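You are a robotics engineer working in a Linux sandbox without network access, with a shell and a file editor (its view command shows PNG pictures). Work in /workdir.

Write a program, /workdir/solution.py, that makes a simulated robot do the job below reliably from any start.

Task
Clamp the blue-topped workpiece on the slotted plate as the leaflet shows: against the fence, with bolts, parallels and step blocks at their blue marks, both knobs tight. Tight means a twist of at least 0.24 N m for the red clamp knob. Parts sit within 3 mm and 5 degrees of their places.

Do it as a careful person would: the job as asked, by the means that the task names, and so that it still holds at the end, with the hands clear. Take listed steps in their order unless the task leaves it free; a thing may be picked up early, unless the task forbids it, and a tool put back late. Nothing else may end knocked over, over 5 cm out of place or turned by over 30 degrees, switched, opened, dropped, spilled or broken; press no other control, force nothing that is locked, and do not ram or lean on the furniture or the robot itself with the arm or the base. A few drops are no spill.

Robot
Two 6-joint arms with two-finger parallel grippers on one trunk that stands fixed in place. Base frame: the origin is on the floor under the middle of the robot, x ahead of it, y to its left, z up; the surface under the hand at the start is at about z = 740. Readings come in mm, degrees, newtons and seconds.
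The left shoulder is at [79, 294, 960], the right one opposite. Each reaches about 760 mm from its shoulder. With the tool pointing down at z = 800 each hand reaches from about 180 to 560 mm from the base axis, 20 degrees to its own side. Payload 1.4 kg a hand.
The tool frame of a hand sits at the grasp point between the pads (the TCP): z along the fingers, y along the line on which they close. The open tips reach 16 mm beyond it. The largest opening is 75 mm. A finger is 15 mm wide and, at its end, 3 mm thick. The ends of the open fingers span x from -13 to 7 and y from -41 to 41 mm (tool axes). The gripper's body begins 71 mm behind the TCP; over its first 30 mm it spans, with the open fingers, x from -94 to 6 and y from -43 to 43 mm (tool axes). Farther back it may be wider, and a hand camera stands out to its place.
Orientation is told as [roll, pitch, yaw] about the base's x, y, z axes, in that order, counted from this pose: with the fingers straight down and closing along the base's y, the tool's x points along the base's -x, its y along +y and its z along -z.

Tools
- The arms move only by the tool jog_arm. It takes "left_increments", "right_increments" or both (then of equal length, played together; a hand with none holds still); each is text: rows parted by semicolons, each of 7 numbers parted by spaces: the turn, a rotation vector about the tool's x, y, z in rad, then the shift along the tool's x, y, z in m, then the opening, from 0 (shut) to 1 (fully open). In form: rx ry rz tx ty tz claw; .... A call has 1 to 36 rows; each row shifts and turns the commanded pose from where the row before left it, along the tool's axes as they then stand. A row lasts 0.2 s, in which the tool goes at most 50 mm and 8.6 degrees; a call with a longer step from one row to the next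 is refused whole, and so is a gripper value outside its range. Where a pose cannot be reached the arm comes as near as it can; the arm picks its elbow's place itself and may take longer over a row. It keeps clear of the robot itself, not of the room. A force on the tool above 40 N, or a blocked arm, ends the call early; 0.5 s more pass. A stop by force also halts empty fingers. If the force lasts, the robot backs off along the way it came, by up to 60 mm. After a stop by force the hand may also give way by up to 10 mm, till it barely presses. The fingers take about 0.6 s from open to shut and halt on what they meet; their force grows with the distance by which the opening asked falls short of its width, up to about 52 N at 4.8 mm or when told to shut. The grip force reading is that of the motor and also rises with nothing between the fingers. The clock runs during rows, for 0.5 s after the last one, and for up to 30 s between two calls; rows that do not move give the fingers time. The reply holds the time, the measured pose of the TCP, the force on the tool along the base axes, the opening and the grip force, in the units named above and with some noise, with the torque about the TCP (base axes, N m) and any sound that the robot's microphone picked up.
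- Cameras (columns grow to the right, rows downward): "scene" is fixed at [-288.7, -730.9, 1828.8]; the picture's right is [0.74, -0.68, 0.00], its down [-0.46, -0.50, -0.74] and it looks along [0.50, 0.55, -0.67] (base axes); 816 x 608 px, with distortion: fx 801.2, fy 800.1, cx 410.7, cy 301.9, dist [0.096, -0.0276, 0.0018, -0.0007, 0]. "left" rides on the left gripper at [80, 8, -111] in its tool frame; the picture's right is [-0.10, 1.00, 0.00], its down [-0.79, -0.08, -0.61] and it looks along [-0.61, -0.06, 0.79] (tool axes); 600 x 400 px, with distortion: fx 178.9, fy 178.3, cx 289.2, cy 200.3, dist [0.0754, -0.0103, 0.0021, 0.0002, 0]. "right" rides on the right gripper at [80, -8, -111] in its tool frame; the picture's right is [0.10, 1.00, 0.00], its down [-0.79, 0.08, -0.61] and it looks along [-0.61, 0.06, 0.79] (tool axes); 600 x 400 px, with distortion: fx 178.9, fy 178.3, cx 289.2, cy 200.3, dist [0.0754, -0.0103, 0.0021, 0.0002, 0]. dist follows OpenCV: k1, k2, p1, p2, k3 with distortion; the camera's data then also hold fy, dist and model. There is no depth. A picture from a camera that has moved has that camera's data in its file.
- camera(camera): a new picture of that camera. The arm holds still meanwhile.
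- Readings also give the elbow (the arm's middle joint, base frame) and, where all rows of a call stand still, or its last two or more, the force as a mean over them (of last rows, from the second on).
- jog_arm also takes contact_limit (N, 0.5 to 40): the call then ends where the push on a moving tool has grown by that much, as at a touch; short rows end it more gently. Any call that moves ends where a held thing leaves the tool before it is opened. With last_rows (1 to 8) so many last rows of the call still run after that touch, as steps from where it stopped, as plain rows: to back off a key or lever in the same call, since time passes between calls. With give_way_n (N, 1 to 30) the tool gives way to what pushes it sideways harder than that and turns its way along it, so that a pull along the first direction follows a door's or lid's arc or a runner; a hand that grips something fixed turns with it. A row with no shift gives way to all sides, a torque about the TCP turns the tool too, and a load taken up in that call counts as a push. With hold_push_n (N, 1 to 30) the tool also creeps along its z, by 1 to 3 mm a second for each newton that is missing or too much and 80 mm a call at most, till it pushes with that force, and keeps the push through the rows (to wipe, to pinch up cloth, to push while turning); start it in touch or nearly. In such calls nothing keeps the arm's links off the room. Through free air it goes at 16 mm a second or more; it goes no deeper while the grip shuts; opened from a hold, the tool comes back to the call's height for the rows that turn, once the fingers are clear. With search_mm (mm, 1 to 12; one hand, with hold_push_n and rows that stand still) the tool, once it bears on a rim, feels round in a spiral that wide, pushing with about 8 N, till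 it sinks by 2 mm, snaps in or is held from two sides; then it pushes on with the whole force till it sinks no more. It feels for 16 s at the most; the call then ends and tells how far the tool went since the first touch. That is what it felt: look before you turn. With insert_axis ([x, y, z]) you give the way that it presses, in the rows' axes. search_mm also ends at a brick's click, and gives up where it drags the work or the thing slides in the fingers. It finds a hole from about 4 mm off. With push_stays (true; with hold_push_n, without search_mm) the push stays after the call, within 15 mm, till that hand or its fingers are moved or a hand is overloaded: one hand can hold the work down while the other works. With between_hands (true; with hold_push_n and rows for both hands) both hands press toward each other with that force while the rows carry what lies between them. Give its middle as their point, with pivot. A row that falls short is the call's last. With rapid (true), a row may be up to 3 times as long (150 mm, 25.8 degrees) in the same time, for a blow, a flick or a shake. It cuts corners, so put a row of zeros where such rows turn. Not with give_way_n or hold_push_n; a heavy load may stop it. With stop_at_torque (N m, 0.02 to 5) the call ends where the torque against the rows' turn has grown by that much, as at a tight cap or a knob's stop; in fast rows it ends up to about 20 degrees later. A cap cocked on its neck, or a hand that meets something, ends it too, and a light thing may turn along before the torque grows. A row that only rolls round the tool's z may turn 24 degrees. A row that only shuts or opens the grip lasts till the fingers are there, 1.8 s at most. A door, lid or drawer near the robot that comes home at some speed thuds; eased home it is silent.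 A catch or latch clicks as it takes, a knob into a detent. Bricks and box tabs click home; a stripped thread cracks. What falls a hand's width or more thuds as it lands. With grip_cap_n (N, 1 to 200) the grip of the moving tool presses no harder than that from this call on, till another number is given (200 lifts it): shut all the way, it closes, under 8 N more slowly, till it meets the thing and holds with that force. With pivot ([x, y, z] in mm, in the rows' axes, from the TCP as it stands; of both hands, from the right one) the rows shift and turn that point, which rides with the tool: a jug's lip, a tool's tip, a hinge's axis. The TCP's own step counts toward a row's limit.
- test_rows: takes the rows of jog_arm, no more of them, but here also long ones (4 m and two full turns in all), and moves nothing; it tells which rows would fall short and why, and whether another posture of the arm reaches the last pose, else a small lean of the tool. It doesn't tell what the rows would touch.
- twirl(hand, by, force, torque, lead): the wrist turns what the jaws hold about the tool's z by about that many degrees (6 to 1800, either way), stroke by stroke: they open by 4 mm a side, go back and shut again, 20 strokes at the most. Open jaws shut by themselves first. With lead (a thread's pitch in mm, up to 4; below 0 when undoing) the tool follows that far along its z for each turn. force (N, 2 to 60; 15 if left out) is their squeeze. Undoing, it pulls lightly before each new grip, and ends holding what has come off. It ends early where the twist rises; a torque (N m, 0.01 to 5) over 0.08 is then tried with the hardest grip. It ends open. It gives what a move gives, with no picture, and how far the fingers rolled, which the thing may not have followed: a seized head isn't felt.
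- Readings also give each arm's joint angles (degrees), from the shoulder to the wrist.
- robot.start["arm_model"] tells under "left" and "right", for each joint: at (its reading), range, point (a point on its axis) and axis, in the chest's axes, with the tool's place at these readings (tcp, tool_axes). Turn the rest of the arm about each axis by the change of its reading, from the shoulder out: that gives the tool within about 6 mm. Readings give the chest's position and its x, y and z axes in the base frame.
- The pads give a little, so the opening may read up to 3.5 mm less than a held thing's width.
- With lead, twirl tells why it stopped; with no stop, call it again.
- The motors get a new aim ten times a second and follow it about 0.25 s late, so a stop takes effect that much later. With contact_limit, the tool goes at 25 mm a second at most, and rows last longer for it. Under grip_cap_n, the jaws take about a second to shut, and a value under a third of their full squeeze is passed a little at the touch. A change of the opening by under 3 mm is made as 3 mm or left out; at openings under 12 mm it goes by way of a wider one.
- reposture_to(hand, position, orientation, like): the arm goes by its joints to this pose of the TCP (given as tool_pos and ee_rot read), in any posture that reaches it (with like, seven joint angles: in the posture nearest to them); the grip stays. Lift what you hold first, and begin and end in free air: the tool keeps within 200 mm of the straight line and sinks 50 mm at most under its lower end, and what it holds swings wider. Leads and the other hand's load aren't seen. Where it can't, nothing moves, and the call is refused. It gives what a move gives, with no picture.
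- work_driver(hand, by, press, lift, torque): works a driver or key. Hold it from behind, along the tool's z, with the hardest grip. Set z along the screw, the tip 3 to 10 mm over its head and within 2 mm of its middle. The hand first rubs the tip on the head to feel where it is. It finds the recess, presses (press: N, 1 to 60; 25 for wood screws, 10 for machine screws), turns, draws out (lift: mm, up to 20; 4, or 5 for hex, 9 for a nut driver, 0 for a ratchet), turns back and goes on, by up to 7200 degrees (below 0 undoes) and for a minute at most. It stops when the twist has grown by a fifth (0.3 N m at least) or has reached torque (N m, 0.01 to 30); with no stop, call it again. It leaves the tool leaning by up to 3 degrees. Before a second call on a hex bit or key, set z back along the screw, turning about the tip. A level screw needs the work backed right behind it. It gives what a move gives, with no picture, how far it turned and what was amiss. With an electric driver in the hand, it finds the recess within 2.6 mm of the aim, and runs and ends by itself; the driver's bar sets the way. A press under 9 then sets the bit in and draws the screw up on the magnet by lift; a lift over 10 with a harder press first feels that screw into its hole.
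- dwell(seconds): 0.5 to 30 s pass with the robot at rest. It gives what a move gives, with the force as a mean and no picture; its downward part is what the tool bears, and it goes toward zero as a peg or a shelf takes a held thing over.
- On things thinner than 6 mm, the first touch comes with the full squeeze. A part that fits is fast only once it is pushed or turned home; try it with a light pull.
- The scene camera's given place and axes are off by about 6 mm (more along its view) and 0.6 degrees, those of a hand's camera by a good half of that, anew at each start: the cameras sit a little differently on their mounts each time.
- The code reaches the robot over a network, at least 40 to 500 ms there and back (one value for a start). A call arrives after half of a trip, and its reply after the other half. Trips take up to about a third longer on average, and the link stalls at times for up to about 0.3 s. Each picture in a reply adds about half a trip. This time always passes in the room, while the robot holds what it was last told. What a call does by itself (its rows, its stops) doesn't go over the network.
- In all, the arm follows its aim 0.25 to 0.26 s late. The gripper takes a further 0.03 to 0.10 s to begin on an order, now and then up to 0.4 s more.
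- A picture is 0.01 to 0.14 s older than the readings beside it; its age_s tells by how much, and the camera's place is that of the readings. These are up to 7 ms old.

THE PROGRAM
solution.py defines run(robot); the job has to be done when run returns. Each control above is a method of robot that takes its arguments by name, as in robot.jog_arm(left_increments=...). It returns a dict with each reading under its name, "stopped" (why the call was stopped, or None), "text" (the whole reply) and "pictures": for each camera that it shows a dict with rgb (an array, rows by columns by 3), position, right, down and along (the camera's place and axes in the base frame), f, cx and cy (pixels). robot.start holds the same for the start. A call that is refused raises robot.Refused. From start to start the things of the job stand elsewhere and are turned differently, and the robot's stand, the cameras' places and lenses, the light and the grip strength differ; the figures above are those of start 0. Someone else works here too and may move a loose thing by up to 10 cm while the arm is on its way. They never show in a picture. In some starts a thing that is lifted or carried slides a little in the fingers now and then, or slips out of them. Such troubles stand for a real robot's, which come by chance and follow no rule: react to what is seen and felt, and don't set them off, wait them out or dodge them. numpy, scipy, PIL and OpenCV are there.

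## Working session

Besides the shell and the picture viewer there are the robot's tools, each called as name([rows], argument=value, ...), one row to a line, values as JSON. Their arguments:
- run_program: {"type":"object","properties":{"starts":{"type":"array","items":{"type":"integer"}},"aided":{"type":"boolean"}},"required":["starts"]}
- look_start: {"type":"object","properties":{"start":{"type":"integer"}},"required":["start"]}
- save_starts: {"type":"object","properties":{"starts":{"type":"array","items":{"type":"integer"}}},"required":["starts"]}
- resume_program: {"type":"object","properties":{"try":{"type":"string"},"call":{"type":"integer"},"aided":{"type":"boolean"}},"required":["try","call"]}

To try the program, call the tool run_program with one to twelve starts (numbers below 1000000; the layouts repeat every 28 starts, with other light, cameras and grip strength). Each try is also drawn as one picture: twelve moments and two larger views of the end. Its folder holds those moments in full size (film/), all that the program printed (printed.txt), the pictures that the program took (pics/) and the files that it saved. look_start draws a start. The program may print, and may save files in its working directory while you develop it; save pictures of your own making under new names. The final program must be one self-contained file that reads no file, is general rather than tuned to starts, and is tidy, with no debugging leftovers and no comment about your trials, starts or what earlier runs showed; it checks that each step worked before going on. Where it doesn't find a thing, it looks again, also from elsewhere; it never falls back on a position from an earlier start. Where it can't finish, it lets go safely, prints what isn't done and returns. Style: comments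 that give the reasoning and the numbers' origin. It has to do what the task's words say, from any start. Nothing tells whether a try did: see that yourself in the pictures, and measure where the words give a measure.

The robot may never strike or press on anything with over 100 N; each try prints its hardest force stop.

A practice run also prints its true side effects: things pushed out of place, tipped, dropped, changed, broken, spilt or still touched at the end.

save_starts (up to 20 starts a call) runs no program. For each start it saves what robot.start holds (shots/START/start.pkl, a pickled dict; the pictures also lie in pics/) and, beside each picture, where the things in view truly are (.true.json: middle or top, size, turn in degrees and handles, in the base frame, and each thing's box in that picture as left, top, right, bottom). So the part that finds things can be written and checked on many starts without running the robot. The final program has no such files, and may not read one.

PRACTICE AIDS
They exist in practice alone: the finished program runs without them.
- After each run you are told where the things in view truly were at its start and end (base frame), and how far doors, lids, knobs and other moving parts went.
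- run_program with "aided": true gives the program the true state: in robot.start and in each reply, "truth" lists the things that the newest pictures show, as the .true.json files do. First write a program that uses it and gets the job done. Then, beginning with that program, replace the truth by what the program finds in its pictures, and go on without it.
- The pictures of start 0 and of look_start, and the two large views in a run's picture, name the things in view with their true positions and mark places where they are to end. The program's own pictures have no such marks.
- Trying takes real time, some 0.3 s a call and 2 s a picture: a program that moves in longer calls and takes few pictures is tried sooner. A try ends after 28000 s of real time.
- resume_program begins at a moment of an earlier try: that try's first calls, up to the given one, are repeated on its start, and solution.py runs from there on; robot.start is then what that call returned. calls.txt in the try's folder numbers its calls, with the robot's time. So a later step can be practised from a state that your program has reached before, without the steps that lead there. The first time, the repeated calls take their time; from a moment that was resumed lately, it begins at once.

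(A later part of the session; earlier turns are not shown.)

```bash
cd /workdir && cat src/50_arm.py && cat src/60_bench.py
```

```text
# ---------------------------------------------------------------- where a hand truly is

def gravity_load(q):
    """Rough torques (N m) that the arm's weight puts on shoulder, elbow and wrist."""
    upper, lower, hand = np.moveaxis(np.radians(np.cumsum(q[..., 1:4], -1)), -1, 0)
    wrist = 1.8 * np.sin(hand)
    elbow = wrist + 5.4 * np.sin(lower - 0.24)
    return np.stack([elbow + 9.3 * np.sin(upper), elbow, wrist], -1)


def friction(q):
    """By how many degrees each joint trails its command; most of all the loaded shoulder."""
    return np.array([0.2, 0.35 + 0.045 * abs(gravity_load(q)[0]), 0.4, 0.28, 0.43, 0.37])


class Calibration:
    """Kalman filter for the difference between an arm's readings and its true pose.

    Every picture that shows the plate or the fingers refines it. What the model leaves
    unexplained goes into a local term, which fades as the joints move on.
    """

    BASE, OFFSET, CAMERA = slice(0, 6), slice(6, 12), slice(12, 18)
    SAG, LASH, LOCAL = slice(18, 21), slice(21, 27), slice(27, 33)
    LOCAL_SPREAD = np.array([0.07, 0.07, 0.07, 0.12, 0.12, 0.12])
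    FLOOR = np.diag([0.1, 0.1, 0.1, 0.03, 0.03, 0.03]) ** 2  # no picture is trusted beyond this
    ROUGH_PLATE = shift(430, 0, 740 - TABLE)

    def __init__(self, side):
        self.side = side
        self.state = np.zeros(33)
        self.state[self.SAG] = 0.05, 0.02, 0.25
        self.state[self.LASH] = -0.12, 0, 0, 0, -0.05, 0
        self.covariance = np.diag(np.r_[
            200, 200, 10, 0.3, 0.3, 3,
            0.3, 1.5, 1.5, 3, 3, 3,
            2, 2, 4.5, 0.3, 0.3, 0.3,
            0.03, 0.05, 0.15,
            0.08, 0.02, 0.02, 0.03, 0.05, 0.05,
            self.LOCAL_SPREAD] ** 2)

    def base(self, state=None):
        return twist((self.state if state is None else state)[self.BASE]) @ inv(self.ROUGH_PLATE)

    def mount(self, state=None):
        state = self.state if state is None else state
        return CAMERA_MOUNT[self.side] @ twist(state[self.CAMERA])

    def error(self, q, play, state):
        sag = np.zeros(np.shape(q))
        sag[..., 1:4] = state[self.SAG] * gravity_load(q)
        return state[self.OFFSET] + state[self.LOCAL] + state[self.LASH] * play + sag

    def tool(self, q, play=0, state=None):
        state = self.state if state is None else state
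        return self.base(state) @ forward(q + self.error(q, play, state), self.side)

    def joints(self, tool, play=0):
        """The readings at which the tool truly is at the given pose or poses."""
        true = backward(inv(self.base()) @ tool, self.side)
        return true - self.error(true - self.error(true, play, self.state), play, self.state)

    def fade(self, travel):
        keep = np.ones(len(self.state))
        keep[self.LOCAL] = np.exp(-travel / 80)
        self.state *= keep
        self.covariance *= np.outer(keep, keep)
        fresh = (1 - keep[self.LOCAL] ** 2) * self.LOCAL_SPREAD ** 2
        self.covariance[self.LOCAL, self.LOCAL] += np.diag(fresh)

    def doubt(self, predict):
        """One-sigma twists of a predicted pose, as the columns of a matrix."""
        slope = jacobian(predict, self.state)
        return np.linalg.cholesky(slope @ self.covariance @ slope.T + self.FLOOR)

    def absorb(self, predict, pose, information):
        """Take in a measured pose; `predict` gives that pose for any state."""
        noise = inv(information + 1e-4 * np.eye(6)) + self.FLOOR
        state = self.state
        for _ in range(3):
            slope = jacobian(predict, state)
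            gain = self.covariance @ slope.T @ inv(slope @ self.covariance @ slope.T + noise)
            miss = untwist(inv(predict(state)) @ pose) + slope @ (state - self.state)
            state = self.state + gain @ miss
        self.state = state
        self.covariance = self.covariance - gain @ slope @ self.covariance
        self.covariance = (self.covariance + self.covariance.T) / 2


# ---------------------------------------------------------------- driving an arm

class Mishap(Exception):
    """A step did not go as planned; the message tells how."""


class Arm:
    """Drives one arm in joint space, making up for the friction in its joints.

    A joint stays put until its command leads by its `friction`, and then moves in jerks of a
    few tenths of a degree. So moves add that lead, and `settle` trims what is left.
    """

    FROM_REST = np.array([0.9, 1.1, 0.9, 0.8, 0.75, 0.7])  # the share of it that a trim needs
    JERK = 0.1
    MOST_BIAS = np.array([1, 2, 2, 3, 3, 1.5])  # a step block held far out bends a joint so far
    # The elbow is no use for trimming: near full reach it turns far for little effect.
    SUBSETS = grid([0, 1], [0, 1], [0], [0, 1], [0, 1], [0, 1])[1:].astype(bool)
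    SHOULDER_LIFT = 1  # the joint that moves a hand most nearly up and down

    def __init__(self, robot, name):
        self.robot, self.name = robot, name
        self.side = 1 if name == "left" else -1
        self.model = Calibration(self.side)
        self.q, self.play = None, np.zeros(6)
        self.read(robot.start)
        self.command = self.q.copy()
        self.lead = np.zeros(6)  # from -1 to 1: which way each joint's friction is taken up
        self.bias = np.zeros(6)  # what the command needs besides, mostly for weight
        self.claw = min(self.opening / MAX_OPENING, 1.0)
        self.load, self.hold = None, None  # the thing in the fingers and its pose there
        self.width = 0.0  # its width; the pads give, so the opening reads less
        self.brown = np.zeros(3)  # the table's colour in this hand's camera
        self.failures = []  # the joint angles at which something has gone wrong

    def read(self, reply):
        self.reply = reply
        self.opening = reply[self.name + "_grip_width"]
        # The joint angles are rounded to 0.1 degrees; the tool's pose tells them more finely.
        q = np.delete(reply[self.name + "_joint angles"], 2)
        pose = shift(*reply[self.name + "_tool_pos"])
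        pose[:3, :3] = Rotation.from_euler("xyz", reply[self.name + "_ee_rot"], True).as_matrix()
        self.note(q, pose @ FINGERS_DOWN, 30)

    def note(self, q, pose, trust):
        """Take new joint angles, drawn towards a pose of the tool; the more, the less `trust`."""
        weight = np.array([10, 10, 10, 18, 18, 18])
        slope = jacobian(lambda x: forward(x, self.side), q) * weight[:, None]
        miss = untwist(inv(forward(q, self.side)) @ pose) * weight
        q = q + np.linalg.solve(slope.T @ slope + trust ** 2 * np.eye(6), slope.T @ miss)
        if self.q is not None:
            self.model.fade(abs(q - self.q).sum())
            self.play = (self.play + (q - self.q) / 0.15).clip(-1, 1)
        self.q = q

    def fail(self, message):
        """A mishap that the present posture may be to blame for."""
        self.failures.append(self.q)
        return Mishap(message)

    def distrust(self, q):
        """A cost for postures like those that have failed before."""
        return sum(2.5 * np.exp(-(abs(np.nan_to_num(q) - bad).max(-1) / 15) ** 2) for bad in self.failures)

    @property
    def tool(self):
        return self.model.tool(self.q, self.play)

    @property
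    def shoulder(self):
        return apply(self.model.base(), SHOULDER[None] * [1, self.side, 1])[0]

    def joints(self, tool):
        return self.model.joints(tool, self.play)

    def steps(self, path):
        poses = forward(np.array(path), self.side)
        return untwist(inv(poses[:-1]) @ poses[1:])

    def send(self, commands):
        """Play rows of joint commands."""
        path = [self.command]
        for command, step in zip(commands, self.steps([self.command, *commands])):
            # A row may go 50 mm and 8.6 degrees.
            parts = int(max(norm(step[:3]) / 46, norm(step[3:]) / 8)) + 1
            path += list(np.linspace(path[-1], command, parts + 1)[1:])
        for first in range(1, len(path), 36):
            chunk = path[first:first + 36]
            steps = self.steps([self.command, *chunk])
            rows = [[*np.radians(step[3:]), *step[:3] / 1000, self.claw] for step in steps]
            text = "; ".join(" ".join(f"{number:.8f}" for number in row) for row in rows)
            try:
                self.read(self.robot.jog_arm(**{self.name + "_increments": text}))
            except self.robot.Refused as refusal:
                raise Mishap(f"a move of the {self.name} arm was refused") from refusal
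            self.command = np.array(chunk[-1])
            if self.reply["stopped"] or "out of reach" in self.reply["text"]:
                raise self.halt(f"the {self.name} arm was stopped ({self.reply['stopped'] or 'out of reach'})")

    def synchronise(self):
        """Tell the robot its commanded pose outright; as a sum of rows it creeps by millimetres."""
        pose = forward(self.command, self.side)
        angles = Rotation.from_matrix((pose @ FINGERS_DOWN)[:3, :3]).as_euler("xyz", True)
        with contextlib.suppress(self.robot.Refused):
            self.read(self.robot.reposture_to(
                hand=self.name, position=pose[:3, 3].tolist(), orientation=angles.tolist(),
                like=np.insert(self.command, 2, 0).tolist()))

    def halt(self, message):
        """After a move that ended early, start afresh from where the arm is."""
        self.command, self.lead, self.bias = self.q.copy(), np.zeros(6), np.zeros(6)
        self.synchronise()
        return self.fail(message)

    def rows(self, waypoints, step):
        """Joint commands through the waypoints, at most `step` mm or step / 5 degrees a row."""
        path = [self.q]
        for goal in waypoints:
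            start = path[-1]
            moves = self.steps(np.linspace(start, goal, 9))
            size = max(norm(moves[:, :3], axis=1).max(), 5 * norm(moves[:, 3:], axis=1).max())
            path += list(np.linspace(start, goal, int(8 * size / step) + 2)[1:])
        commands = []
        for before, after in zip(path, path[1:]):
            self.lead = (self.lead + (after - before) / 0.15).clip(-1, 1)
            commands.append(after + self.bias + self.lead * friction(after))
        return commands

    def follow(self, waypoints, step=30, free=True):
        """Go through joint waypoints. Moves in free air also teach the bias."""
        commands = self.rows(waypoints, step)
        self.send(commands + commands[-1:])
        if free:
            if norm(self.steps([self.q, waypoints[-1]]) * [1, 1, 1, 5, 5, 5]) > 40:
                raise self.halt(f"the {self.name} arm fell short of its aim")
            self.bias = (self.bias + 0.7 * (waypoints[-1] - self.q)).clip(-self.MOST_BIAS, self.MOST_BIAS)

    def line(self, goal, step=12, free=True):
        """Go straight to a tool pose."""
        start = self.tool
        move = untwist(inv(start) @ goal)
        shares = np.linspace(0, 1, int(norm(move * [1, 1, 1, 3, 3, 3]) / 12) + 2)[1:]
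        path = self.joints(np.array([start @ twist(move * share) for share in shares]))
        if joint_room(path).min() < 0:
            raise Mishap(f"a pose is out of the {self.name} arm's reach")
        self.follow(path, step, free)

    def miss(self, goal, point):
        """Shift of a point of the tool, and turn, that would bring the tool to `goal`."""
        now = self.tool
        turned = untwist(goal @ inv(now))[3:]
        return np.r_[apply(goal, point[None])[0] - apply(now, point[None])[0], turned]

    def slope(self, point, q):
        """Shift of a point of the tool, and turn, for a degree of each joint; in the columns."""
        axes = np.kron(np.eye(2), self.model.tool(q)[:3, :3])
        return axes @ jacobian(lambda x: self.model.tool(x) @ shift(*point), q)

    def settle(self, goal, slack, point, on_arc=False):
        """Trim the joints until a point of the tool is within `slack` (a twist) of the goal.

        Each joint that is moved adds a jerk's worth of scatter, so the fewest and gentlest
        joints that can take up the error are used, and the slack grows from trim to trim. With
        `on_arc`, the sideways error is counted from the arc that `sink` will follow. Returns
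        whether the tool was there already.
        """
        slope, across = self.slope(point, self.q), np.eye(6)
        if on_arc:
            across[:, Z] = -slope[:, self.SHOULDER_LIFT] / slope[Z, self.SHOULDER_LIFT]
        across /= np.array(slack)[:, None]
        slope = across @ slope
        for trims in range(10):
            miss = across @ self.miss(goal, point)
            options = []
            for used in self.SUBSETS:
                change = np.zeros(6)
                few = slope[:, used]
                change[used] = np.linalg.solve(few.T @ few + np.eye(used.sum()), few.T @ miss)
                scatter = (few ** 2).sum() * self.JERK ** 2
                options.append((((miss - slope @ change) ** 2).sum() + scatter, change))
            left, change = min(options, key=lambda option: option[0])
            if abs(miss).max() < 1 + 0.07 * trims or left > 0.85 * miss @ miss:
                return trims == 0
            change = change.clip(-2, 2).round(3)
            lead = np.where(change == 0, self.lead, np.sign(change))
            aim = self.command + 0.85 * change + (lead - self.lead) * self.FROM_REST * friction(self.q)
            self.lead = lead
            self.send([aim, aim])
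            if (abs(aim - self.q - self.bias) > friction(self.q) + 1.5).any():
                self.relax()  # something holds the hand back; trims would only wind the arm up
                break
        return False

    def relax(self):
        """Stop pressing, so that the hand does not spring when it comes free."""
        self.lead = np.zeros(6)
        self.send([self.q + self.bias])

    def up_the_arc(self, tool, point, height):
        """The pose from which `sink` lowers a point of the tool by `height`, to the pose `tool`."""
        q = self.joints(tool)
        q[self.SHOULDER_LIFT] += height / self.slope(point, q)[Z, self.SHOULDER_LIFT]
        return self.model.tool(q, self.play)

    def sink(self, point, distance, spare):
        """Lower a point of the tool by `distance` at least, aiming `spare` further; or raise it.

        Only one joint turns. The way is a little aslant, but the other joints, eased of their
        lead, stay stuck, so no jerk leads off it. If it ends short, some more lead tells a touch
        from a stuck joint.
        """
        def height():
            return self.tool[Z] @ np.r_[point, 1]

        joint, way, level = self.SHOULDER_LIFT, np.sign(distance + spare), height() - distance
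        per_mm = -1 / self.slope(point, self.q)[Z, joint]
        aim = self.command - self.lead * self.FROM_REST * friction(self.q)
        aim[joint] = (self.q + self.bias + way * friction(self.q))[joint] + per_mm * (distance + spare)
        self.lead = way * np.eye(6)[joint]
        self.send([*np.linspace(self.command, aim, int(abs(distance + spare) / 2) + 3)[1:], aim])
        for _ in range(2):
            if way * (height() - level) > 0:
                self.send([self.command + 0.3 * self.lead] * 2)

    def grip(self, opening):
        """Set the fingers' opening and give them time to get there."""
        self.claw = float(np.clip(opening / MAX_OPENING, 0, 1))
        self.send([self.command] * 2)

    def picture(self):
        """A new picture. It comes without readings, but its camera's place tells the joints."""
        picture = self.robot.camera(camera=self.name)["pictures"][self.name]
        pose = shift(*picture["position"])
        axes = np.c_[picture["right"], picture["down"], picture["along"]]
        pose[:3, :3] = Rotation.from_matrix(axes).as_matrix()
        self.note(self.q, pose @ inv(CAMERA_MOUNT[self.side]), 2)
        return picture


# ---------------------------------------------------------------- the bench

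class Relief:
    """Height map of the bench in 1 mm cells, to tell how much room a hand has.

    A hand that is above the map can also be lifted straight out.
    """

    CORNER, SIZE = np.array([-450, -600]), (850, 1250)
    MARGINS = np.array([0, 1, 2, 3, 5, 8, 12, 20])

    def __init__(self, solids, floor):
        height = np.full(self.SIZE, floor, np.float32)
        for solid, pose in solids:
            self.stamp(height, solid, pose)
        discs = [cv2.getStructuringElement(cv2.MORPH_ELLIPSE, (2 * m + 1,) * 2) if m < 6
                 else np.ones((int(1.7 * m) | 1,) * 2, np.uint8) for m in self.MARGINS]
        self.maps = np.stack([cv2.dilate(height, disc) for disc in discs], -1)

    def stamp(self, height, solid, pose):
        for piece, planes in zip(solid.pieces, solid.planes):
            corners = apply(pose, piece)[:, :2] - self.CORNER
            low = np.floor(corners.min(0)).astype(int).clip(0, self.SIZE)
            high = np.ceil(corners.max(0) + 1).astype(int).clip(0, self.SIZE)
            x, y = np.ogrid[low[0]:high[0], low[1]:high[1]]
            top, bottom = np.inf, -np.inf
            for a, b, c, d in np.unique(planes, axis=0) @ inv(pose):
                level = a * (x + self.CORNER[0]) + b * (y + self.CORNER[1]) + d
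                if c > -1e-4:
                    top = np.minimum(top, -level / max(c, 1e-4))
                else:
                    bottom = np.maximum(bottom, -level / c)
            cells = height[low[0]:high[0], low[1]:high[1]]
            np.maximum(cells, top, out=cells, where=top > bottom, casting="unsafe")

    def below(self, points):
        """The greatest height within each of the MARGINS round the points."""
        cells = np.rint(points[..., :2] - self.CORNER).astype(int).clip(0, np.subtract(self.SIZE, 1))
        return self.maps[cells[..., 0], cells[..., 1]]

    def room(self, points, headroom):
        """Sideways room (mm) of each set of points; -1 if one lacks `headroom` below it."""
        above = points[..., 2:].astype(np.float32) - np.float32(headroom) > self.below(points)
        return np.r_[-1, self.MARGINS][above.all(-2).sum(-1)]

    def hand_room(self, tools, opening, headroom=1.0):
        """Sideways room of the whole hand at each pose. The body is modelled more coarsely
        than the fingers, so it is given 3 mm more below and 5 mm more all round."""
        room = self.room(apply(tools, BODY_SKIN), headroom + 3)
        room = np.where(room == self.MARGINS[-1], room, room - 5)
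        opening = np.broadcast_to(opening, room.shape)
        for side in (1, -1):
            free = room >= 0
            finger = (FINGER_SKIN + opening[free, None, None] * [0, 0.5, 0]) * [1, side, 1]
            room[free] = np.minimum(room[free], self.room(apply(tools[free], finger), headroom))
        return room


class Bench:
    """What is known to lie where."""

    PARTS = {BOLT: 2, FENCE: 1, PARALLEL: 2, WORKPIECE: 1, BLOCK: 2, STRAP: 2, WASHER: 2, KNOB: 2}
    CELL = 2.5
    LITTER_TOP = TABLE + 24  # the other jobs' parts on this table are no higher

    def __init__(self):
        self.things = [Thing(kind) for kind, count in self.PARTS.items() for _ in range(count)]
        self.begun = False
        self.fixtures = {PLATE: np.eye(4)}
        self.zones = {LEAFLET_ZONE: np.eye(4), TALL_ZONE: np.eye(4)}  # these bar hands, not sight
        self.table = level_grid((TABLE_FRONT, 330), (TABLE_RIGHT, TABLE_LEFT), self.CELL, TABLE)
        self.litter = np.zeros(self.table.shape[:2], bool)  # where things of no known kind lie

    def missing(self, kind=None):
        return [t for t in self.things if t.pose is None and kind in (None, t.kind)]

    def solids(self, but=()):
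        return [*self.fixtures.items(),
                *[(t.kind.solid, t.pose) for t in self.things if t.pose is not None and t not in but]]

    def relief(self, but=(), floor=TABLE):
        return Relief([*self.solids(but), *self.zones.items()], floor)

    def ground(self, centre, half):
        """The part of the table within `half` of a point, raised where the board lies, and
        where the plate does once anything can have fallen on it."""
        first, last = self.cells(centre - half), self.cells(centre + half)
        points = self.table[first[0]:last[0] + 1, first[1]:last[1] + 1].copy()
        for solid, half_size, top in ((BOARD, (150, 62), TABLE + 8), (PLATE, (70, 142), 0)):
            if solid in self.fixtures and (solid is BOARD or self.begun):
                local = apply(inv(self.fixtures[solid]), points)[..., :2]
                points[(abs(local) < half_size).all(-1), 2] = top
        return points

    def cells(self, points):
        cells = np.rint((points[..., :2] - self.table[0, 0, :2]) / self.CELL).astype(int)
        return cells.clip(0, np.subtract(self.litter.shape, 1))

    def in_litter(self, points):
        """For each set of points, how deep (mm) it may dip into things of no known kind."""
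        i, j = np.moveaxis(self.cells(points), -1, 0)
        return (self.litter[i, j] * (self.LITTER_TOP - points[..., 2])).max(-1, initial=0)

    def chart(self, views):
        """Note where something unknown covers the table."""
        covered, _ = mosaic(views, self.table, not_table, self.solids())
        # A part hides some table in each view; only what is never bare has a footing there.
        litter = cv2.morphologyEx(np.uint8(covered > 0.75), cv2.MORPH_OPEN, np.ones((3, 3))) > 0
        near_known = Relief(self.solids(), TABLE).below(self.table)[..., 4] > TABLE + 1
        self.litter = litter & ~near_known

    def free_spots(self, kind, but):
        """Points of the table where a part can be put down, and the free room round each."""
        taken = self.litter | (self.relief(but).below(self.table)[..., 0] > TABLE + 1)
        taken[:6] = taken[:, -6:] = True  # the table's front and left edges
        room = cv2.distanceTransform(np.uint8(~taken), cv2.DIST_L2, 5) * self.CELL
        spots, room = self.table[::4, ::4].reshape(-1, 3), room[::4, ::4].ravel()
        enough = room > kind.solid.radius + 4
        return spots[enough], room[enough]
```

```bash
cd /workdir && for s in 60 81; do grep -nE -A14 "HALT" runs/039_start$s/dbg.txt | grep -vE "^[0-9]+-     (load|grip|settle|sight)|   wind|!! send|^[0-9]+-    snap" | cut -c1-210; echo ======; done; grep -lE "left the tool" runs/0*/dbg.txt runs/0*/calls.txt 2>/dev/null | head -30
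```

```text
991:  !! HALT the left arm was stopped (stopped in row 6 (left hand): the held thing left the tool; the commanded pose is now the measured one) [-18.17  70.67  46.79  19.    39.29 -36.41] ["left joints allow a 
992-  !! MISHAP the left arm was stopped (stopped in row 6 (left hand): the held thing left the tool; the commanded pose is now the measured one) [-18.21  70.67  46.79  19.    39.3  -36.4 ] from [-17.87  74.97 
993-PRINT Mishap: the left arm was stopped (stopped in row 6 (left hand): the held thing left the tool; the commanded pose is now the measured one). t=1985
997-   sightings step block [361, 362] 0.34+0.06 [305. 287.  -7.] | 0.35+0.04 [293. 287. -31.] | 0.29+0.13 [291. 273. -18.] | 0.15+0.05 [309. 267.  -7.]
998-  inspect step block None  cpu 191
1001-   sightings step block [363, 364] 0.18+0.05 [288. 292. -23.] | 0.19+0.20 [303. 274.  -8.] | 0.08+0.07 [300. 281.  24.]
1002-  inspect step block None  cpu 192
--
1139:  !! HALT the left arm was stopped (stopped in row 9 (left hand): the held thing left the tool; the commanded pose is now the measured one) [  2.09  28.79 110.81  38.72  87.59 -83.98] ["left joints allow a
1140-  !! MISHAP the left arm was stopped (stopped in row 9 (left hand): the held thing left the tool; the commanded pose is now the measured one) [  2.11  28.78 110.8   38.72  87.58 -83.98] from [  2.21  35.84
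1141-PRINT Mishap: the left arm was stopped (stopped in row 9 (left hand): the held thing left the tool; the commanded pose is now the measured one). t=2256
1145-  review bolt (-0.0 -44.3 -13.7 yaw -89.5 tilt 0.2) err [-0.  -0.2  0.3] yaw 1
1148-   sightings strap [413, 414] 0.81+0.62 [ 14. 234. -25.] | -0.02+0.03 [ 22. 225.  19.]
1149-   sightings step block [413, 414] 0.50+0.21 [  7. 224. -24.] | 0.41+0.08 [  1. 223.  -7.]
1150-  inspect strap (14.8 235.2 -30.0 yaw -125.2 tilt 0.0) err [0.8 1.2 0. ] yaw -0 cpu 218
1151- pick strap left cost 4.7 w 24 tilt 7 q [   6.   28.  128.   19.   94. -113.] hold [ 16.   0.  21.   0. 173.   0.] to (0.0 -54.6 36.0 yaw -90.0 tilt 0.0)
======
670:  !! HALT the right arm was stopped (stopped in row 6 (right hand): the held thing left the tool; the commanded pose is now the measured one) [ 17.1   46.52  71.89  21.88  70.21 -19.71] ["right joints allow
671-  !! MISHAP the right arm was stopped (stopped in row 6 (right hand): the held thing left the tool; the commanded pose is now the measured one) [ 17.1   46.51  71.9   21.89  70.3  -19.69] from [ 12.03  68.5
672-PRINT Mishap: the right arm was stopped (stopped in row 6 (right hand): the held thing left the tool; the commanded pose is now the measured one). t=975
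676-   sightings step block [174, 175] 0.54+0.64 [127. -11. -13.] | 0.37+0.30 [111.  -7. -26.] | 0.02+0.24 [101. -17.  85.]
677-   sightings strap [174, 175] 0.63+0.57 [100. -22.   5.] | 0.60+0.59 [125. -25. -21.] | 0.54+0.34 [127.  -9. -25.]
678-  inspect step block None  cpu 84
681-   sightings step block [176, 177] 0.76+0.55 [108. -11. -18.] | 0.60+0.22 [124. -21. -17.] | 0.54+0.35 [104. -25.  -8.] | -0.05+0.08 [100. -12.  85.]
682-   sightings strap [176, 177] 0.35+0.42 [ 93. -27. -19.] | 0.50+0.09 [103. -15. -18.] | 0.27+0.17 [121. -25.   6.]
683-  inspect step block (129.8 -14.7 -17.5 yaw -98.1 tilt 90.0) err [-0.5  0.5  0.5] yaw -0 T90 cpu 86
684- pick step block right cost 10.4 w 27 tilt 30 q [ 24.  67.  52.  35. 103.  28.] hold [-25.   9.  27. -91.  91. -52.] to (-113.7 79.5 -17.5 yaw -30.0 tilt 90.0)
======
runs/020_start7/dbg.txt
runs/023_start0/dbg.txt
runs/025_start12/dbg.txt
runs/025_start7/dbg.txt
runs/026_start12/dbg.txt
runs/026_start23/dbg.txt
runs/027_start19/dbg.txt
runs/033_start21/dbg.txt
runs/033_start26/dbg.txt
runs/039_start60/dbg.txt
runs/039_start81/dbg.txt
```

```bash
cd /workdir && for r in 020_start7 023_start0 025_start12 025_start7 026_start12 026_start23 027_start19 033_start21 033_start26 039_start60 039_start81; do echo "== $r"; awk '/^ pick|^STEP/{last=$0} /left the tool/{ if (last!=prev) print substr(last,1,150); prev=last}' runs/$r/dbg.txt; done; sed -n 960,1060p runs/039_start60/dbg.txt | grep -vE "^     (grip|settle|sight)|^    snap|   wind|!! send" | cut -c1-200
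```

```text
== 020_start7
 pick strap left cost 2.8 w 24 tilt 0 q [ 16.  57.  71.  51.  91. -52.] hold [  -2.   -0.   17. -180.   -0.   -0.] to (-125.0 10.0 -30.2 yaw 180.0 til
== 023_start0
 pick knob left cost 2.1 w 30 tilt 0 q [ 37.  41.  77.  60.  89. 104.] hold [   1.   -0.   21.   35. -177.   -0.] to (0.7 -43.2 61.3 yaw 45.5 tilt 0.0
== 025_start12
 pick fence right cost 2.6 w 56 tilt 23 q [ 45.  43.  95.  26. 105.  38.] hold [  16.   -0.   24.  115. -115.  -23.] to (32.0 0.0 -10.0 yaw -90.0 tilt
== 025_start7
 pick washer right cost 2.7 w 22 tilt 0 q [  0.  33. 114.  34.  89. -14.] hold [   0.    0.   13.   -0. -180.   -0.] to (0.4 43.4 50.0 yaw 150.0 tilt 
 pick washer right cost 3.3 w 22 tilt 0 q [-35.  31. 121.  28.  89.  42.] hold [   0.    0.   17.   -0. -180.   -0.] to (0.7 43.3 50.0 yaw 150.0 tilt 
== 026_start12
 pick parallel right cost 3.4 w 10 tilt 23 q [53. 58. 67. 33. 95.  7.] hold [ -18.   -0.   31. -115. -115.   23.] to (-11.7 20.0 0.0 yaw 90.0 tilt 0.0
 pick step block right cost 8.9 w 18 tilt 38 q [ 30.  72.  39.  34. 104.  15.] hold [  19.  -13.   43. -106. -106.   36.] to (-125.0 -10.0 -30.0 yaw 9
 pick step block right cost 7.1 w 27 tilt 38 q [ 30.  65.  57.  24. 105.  16.] hold [   6.   -9.   39. -106. -106.   36.] to (-125.0 -10.0 -30.0 yaw 9
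 pick strap left cost 3.6 w 24 tilt 7 q [18. 59. 66. 48. 90.  6.] hold [  5.   0.  17. 180.   0. -12.] to (-125.0 60.0 -30.0 yaw 120.0 tilt 0.0)
 pick strap left cost 7.6 w 70 tilt 23 q [10. 66. 55. 37. 92.  5.] hold [   8.   -0.   16.  115. -115.  -23.] to (-125.0 -10.0 -30.0 yaw -90.0 tilt 0.
 pick strap right cost 3.4 w 24 tilt 15 q [ 46.  59.  71.  62. 101. -47.] hold [   3.    0.   20. -178.   -0.  -23.] to (0.0 54.9 36.0 yaw 90.0 tilt 0
 pick strap left cost 10.1 w 70 tilt 53 q [ 59.  51.  94.  -2. 130.  40.] hold [ -2.  -0.  21. 106. 106.  36.] to (-125.0 -10.0 -30.0 yaw -60.0 tilt 0
== 026_start23
 pick strap right cost 1.7 w 24 tilt 0 q [ 34.  39. 107.  36.  91.  65.] hold [  -4.    0.   17.   -0. -180.   -0.] to (0.0 53.5 36.0 yaw 90.0 tilt 0.
== 027_start19
 pick fence right cost 2.2 w 14 tilt 15 q [ 43.  29. 118.  18.  96.  10.] hold [ -1.  -0.  34. 178.   0. -23.] to (32.0 0.0 -10.0 yaw -90.0 tilt 0.0)
== 033_start21
 pick fence right cost 2.4 w 14 tilt 22 q [-10.  43.  90.  27.  76. -42.] hold [  9.   0.  36. 177.   0. -35.] to (32.0 0.0 -10.0 yaw -90.0 tilt 0.0)
 pick strap right cost 2.8 w 24 tilt 22 q [ 55.  58.  66.  49. 113.  83.] hold [   4.    0.   19.   -0. -158.   -0.] to (0.0 55.0 36.0 yaw 90.0 tilt 0
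== 033_start26
 pick fence right cost 1.7 w 56 tilt 7 q [ -3.  60.  63.  53.  83. -44.] hold [  -1.   -0.   29. -123. -123.    8.] to (32.0 0.0 -10.0 yaw 90.0 tilt 0
== 039_start60
 pick step block left cost 10.6 w 25 tilt 60 q [-18.  75.  45.  19.  38. -39.] hold [  26.    0.   27.   -0. -120.   -0.] to (135.0 137.5 -7.5 yaw 180
 pick strap left cost 1.5 w 24 tilt 0 q [  2.  35. 113.  30.  88. -83.] hold [  -4.    0.   17.   -0. -180.   -0.] to (0.0 -54.6 36.0 yaw -90.0 tilt 0
== 039_start81
 pick step block right cost 8.7 w 27 tilt 53 q [ 12.  74.  44.  26.  46. -43.] hold [ 18.   9.  33.  96. -96. -47.] to (0.0 -78.2 0.0 yaw -90.0 tilt 0
   sightings step block [341, 342, 343] 0.50+0.22 [303. 284.  -9.] | 0.50+0.12 [146. 246.  -8.] | 0.55+0.22 [305. 281. -25.] | 0.41+0.09 [315. 272. -15.]
   sightings step block [354, 355, 356] 0.54+0.43 [303. 284.  -8.] | 0.54+0.26 [143. 245.  -7.] | 0.51+0.17 [ 24. 239. -10.] | 0.46+0.12 [ 24. 208.  -8.]
   sightings step block [357, 358] 0.35+0.46 [301. 282.  -9.] | 0.46+0.10 [291. 299. -21.] | 0.27+0.11 [293. 275. -24.]
   sightings strap [357, 358] 0.28+0.16 [287. 289.   3.] | 0.38+0.05 [279. 296. -19.] | 0.48+0.18 [309. 291. -26.]
  inspect step block (299.6 283.0 -30.0 yaw -20.5 tilt 0.3) err [-1.5 -0.1  0.5] yaw -0 cpu 188
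 pick step block left cost 10.6 w 25 tilt 60 q [-18.  75.  45.  19.  38. -39.] hold [  26.    0.   27.   -0. -120.   -0.] to (135.0 137.5 -7.5 yaw 180.0 tilt 90.0)
   track step block (299.4 284.0 -30.2 yaw -19.8 tilt 0.3) moved [-0.5  0.9 -0.3  0.   0.   0.7] err [-1.7  0.9  0.3] yaw 0
   track step block (301.2 282.0 -30.4 yaw -19.3 tilt 0.2) moved [ 2.4 -1.3 -0.2 -0.   0.1  0.5] err [ 0.2 -1.1  0.1] yaw 1
  !! HALT the left arm was stopped (stopped in row 6 (left hand): the held thing left the tool; the commanded pose is now the measured one) [-18.17  70.67  46.79  19.    39.29 -36.41] ["left joints al
  !! MISHAP the left arm was stopped (stopped in row 6 (left hand): the held thing left the tool; the commanded pose is now the measured one) [-18.21  70.67  46.79  19.    39.3  -36.4 ] from [-17.87  
PRINT Mishap: the left arm was stopped (stopped in row 6 (left hand): the held thing left the tool; the commanded pose is now the measured one). t=1985
   sightings step block [361, 362] 0.34+0.06 [305. 287.  -7.] | 0.35+0.04 [293. 287. -31.] | 0.29+0.13 [291. 273. -18.] | 0.15+0.05 [309. 267.  -7.]
  inspect step block None  cpu 191
   sightings step block [363, 364] 0.18+0.05 [288. 292. -23.] | 0.19+0.20 [303. 274.  -8.] | 0.08+0.07 [300. 281.  24.]
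  inspect step block None  cpu 192
   sightings step block [365, 366, 367] 0.44+0.27 [306. 274. -27.] | 0.39+0.14 [151. 269.  -9.] | 0.40+0.22 [298. 280.  -8.] | 0.33+0.06 [280. 278. -21.]
   sightings step block [368, 369, 370] 0.39+0.12 [291. 287.  -7.] | 0.34+0.09 [287. 276. -24.] | 0.41+0.26 [303. 274. -28.] | 0.23+0.06 [146. 292.  -8.]
   sightings step block [378, 379, 380] 0.53+0.50 [300. 281.  -9.] | 0.48+0.19 [145. 252.  -8.] | 0.53+0.14 [285. 274. -18.] | 0.49+0.09 [ 18. 239.  -7.]
   sightings step block [381, 382] 0.52+0.56 [298. 279.  -9.] | 0.34+0.26 [290. 295.  -3.] | 0.38+0.07 [283. 273. -18.] | 0.29+0.05 [287. 293. -22.]
   sightings strap [381, 382] 0.45+0.24 [304. 271. -24.] | 0.35+0.04 [290. 270. -17.] | 0.29+0.09 [301. 286. -17.]
  inspect step block (296.4 279.6 -30.1 yaw -41.1 tilt 0.1) err [-0.6 -0.4  0.4] yaw -0 cpu 203
 pick step block left cost 11.4 w 25 tilt 60 q [-18.  71.  54.  10.  40. -34.] hold [  26.    0.   27.   -0. -120.   -0.] to (135.0 137.5 -7.5 yaw 180.0 tilt 90.0)
   track step block (296.5 279.1 -30.6 yaw -41.0 tilt 0.1) moved [ 0.4 -0.3 -0.6  0.   0.   0.1] err [-0.5 -0.9 -0.1] yaw -0
   track step block (297.7 278.3 -31.0 yaw -41.1 tilt 0.1) moved [ 1.5  0.1 -0.4  0.   0.1 -0.1] err [ 0.7 -1.7 -0.5] yaw -0
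     load s=0.63 n=104 [-0.3 -0.1 -0.   0.   0.1 -0.2] d2=7
     load s=0.63 n=104 [-0.4 -0.1 -0.   0.   0.1 -0.2] d2=8
   see_load  (289.2 277.4 33.5 yaw -40.6 tilt 3.0) err [ 1.4 -2.6  1. ] yaw 0 T3
     load s=0.71 n=102 [-0.   0.  -0.1  0.3 -0.2 -0.1] d2=1
     load s=0.71 n=102 [ 0.   0.  -0.1  0.3 -0.2 -0.1] d2=1
   see_load  (133.8 140.6 1.4 yaw 105.3 tilt 88.6) err [-0.  -0.9 -2. ] yaw 4 T88
     load s=0.64 n=102 [-0.   0.  -0.1  0.2 -0.2 -0.1] d2=0
     load s=0.64 n=102 [ 0.   0.  -0.2  0.2 -0.2 -0.1] d2=1
   see_load  (137.0 139.9 -5.1 yaw 67.8 tilt 88.8) err [ 0.  -0.6 -1.6] yaw 30 T89
     load s=0.66 n=102 [-0.   0.  -0.1  0.2 -0.2 -0.1] d2=1
     load s=0.66 n=102 [ 0.   0.  -0.1  0.2 -0.2 -0.1] d2=1
   see_load  (135.5 138.1 -4.7 yaw 72.7 tilt 89.5) err [ 0.5 -0.4 -1.5] yaw 41 T89
  approach ->-1.7 (132.8 137.2 -9.2 yaw 150.1 tilt 89.7) F [-5.1, -1.6, 0.3]
  feel_load (133.2 137.3 -7.4 yaw 177.1 tilt 90.0) err [ 0.2 -0.2 -0.4] yaw 22 T90
  touch_down off 1.8 (133.2 137.3 -7.4 yaw 177.1 tilt 90.0) aim (135.0 137.5 -7.5 yaw 180.0 tilt 90.0)
```

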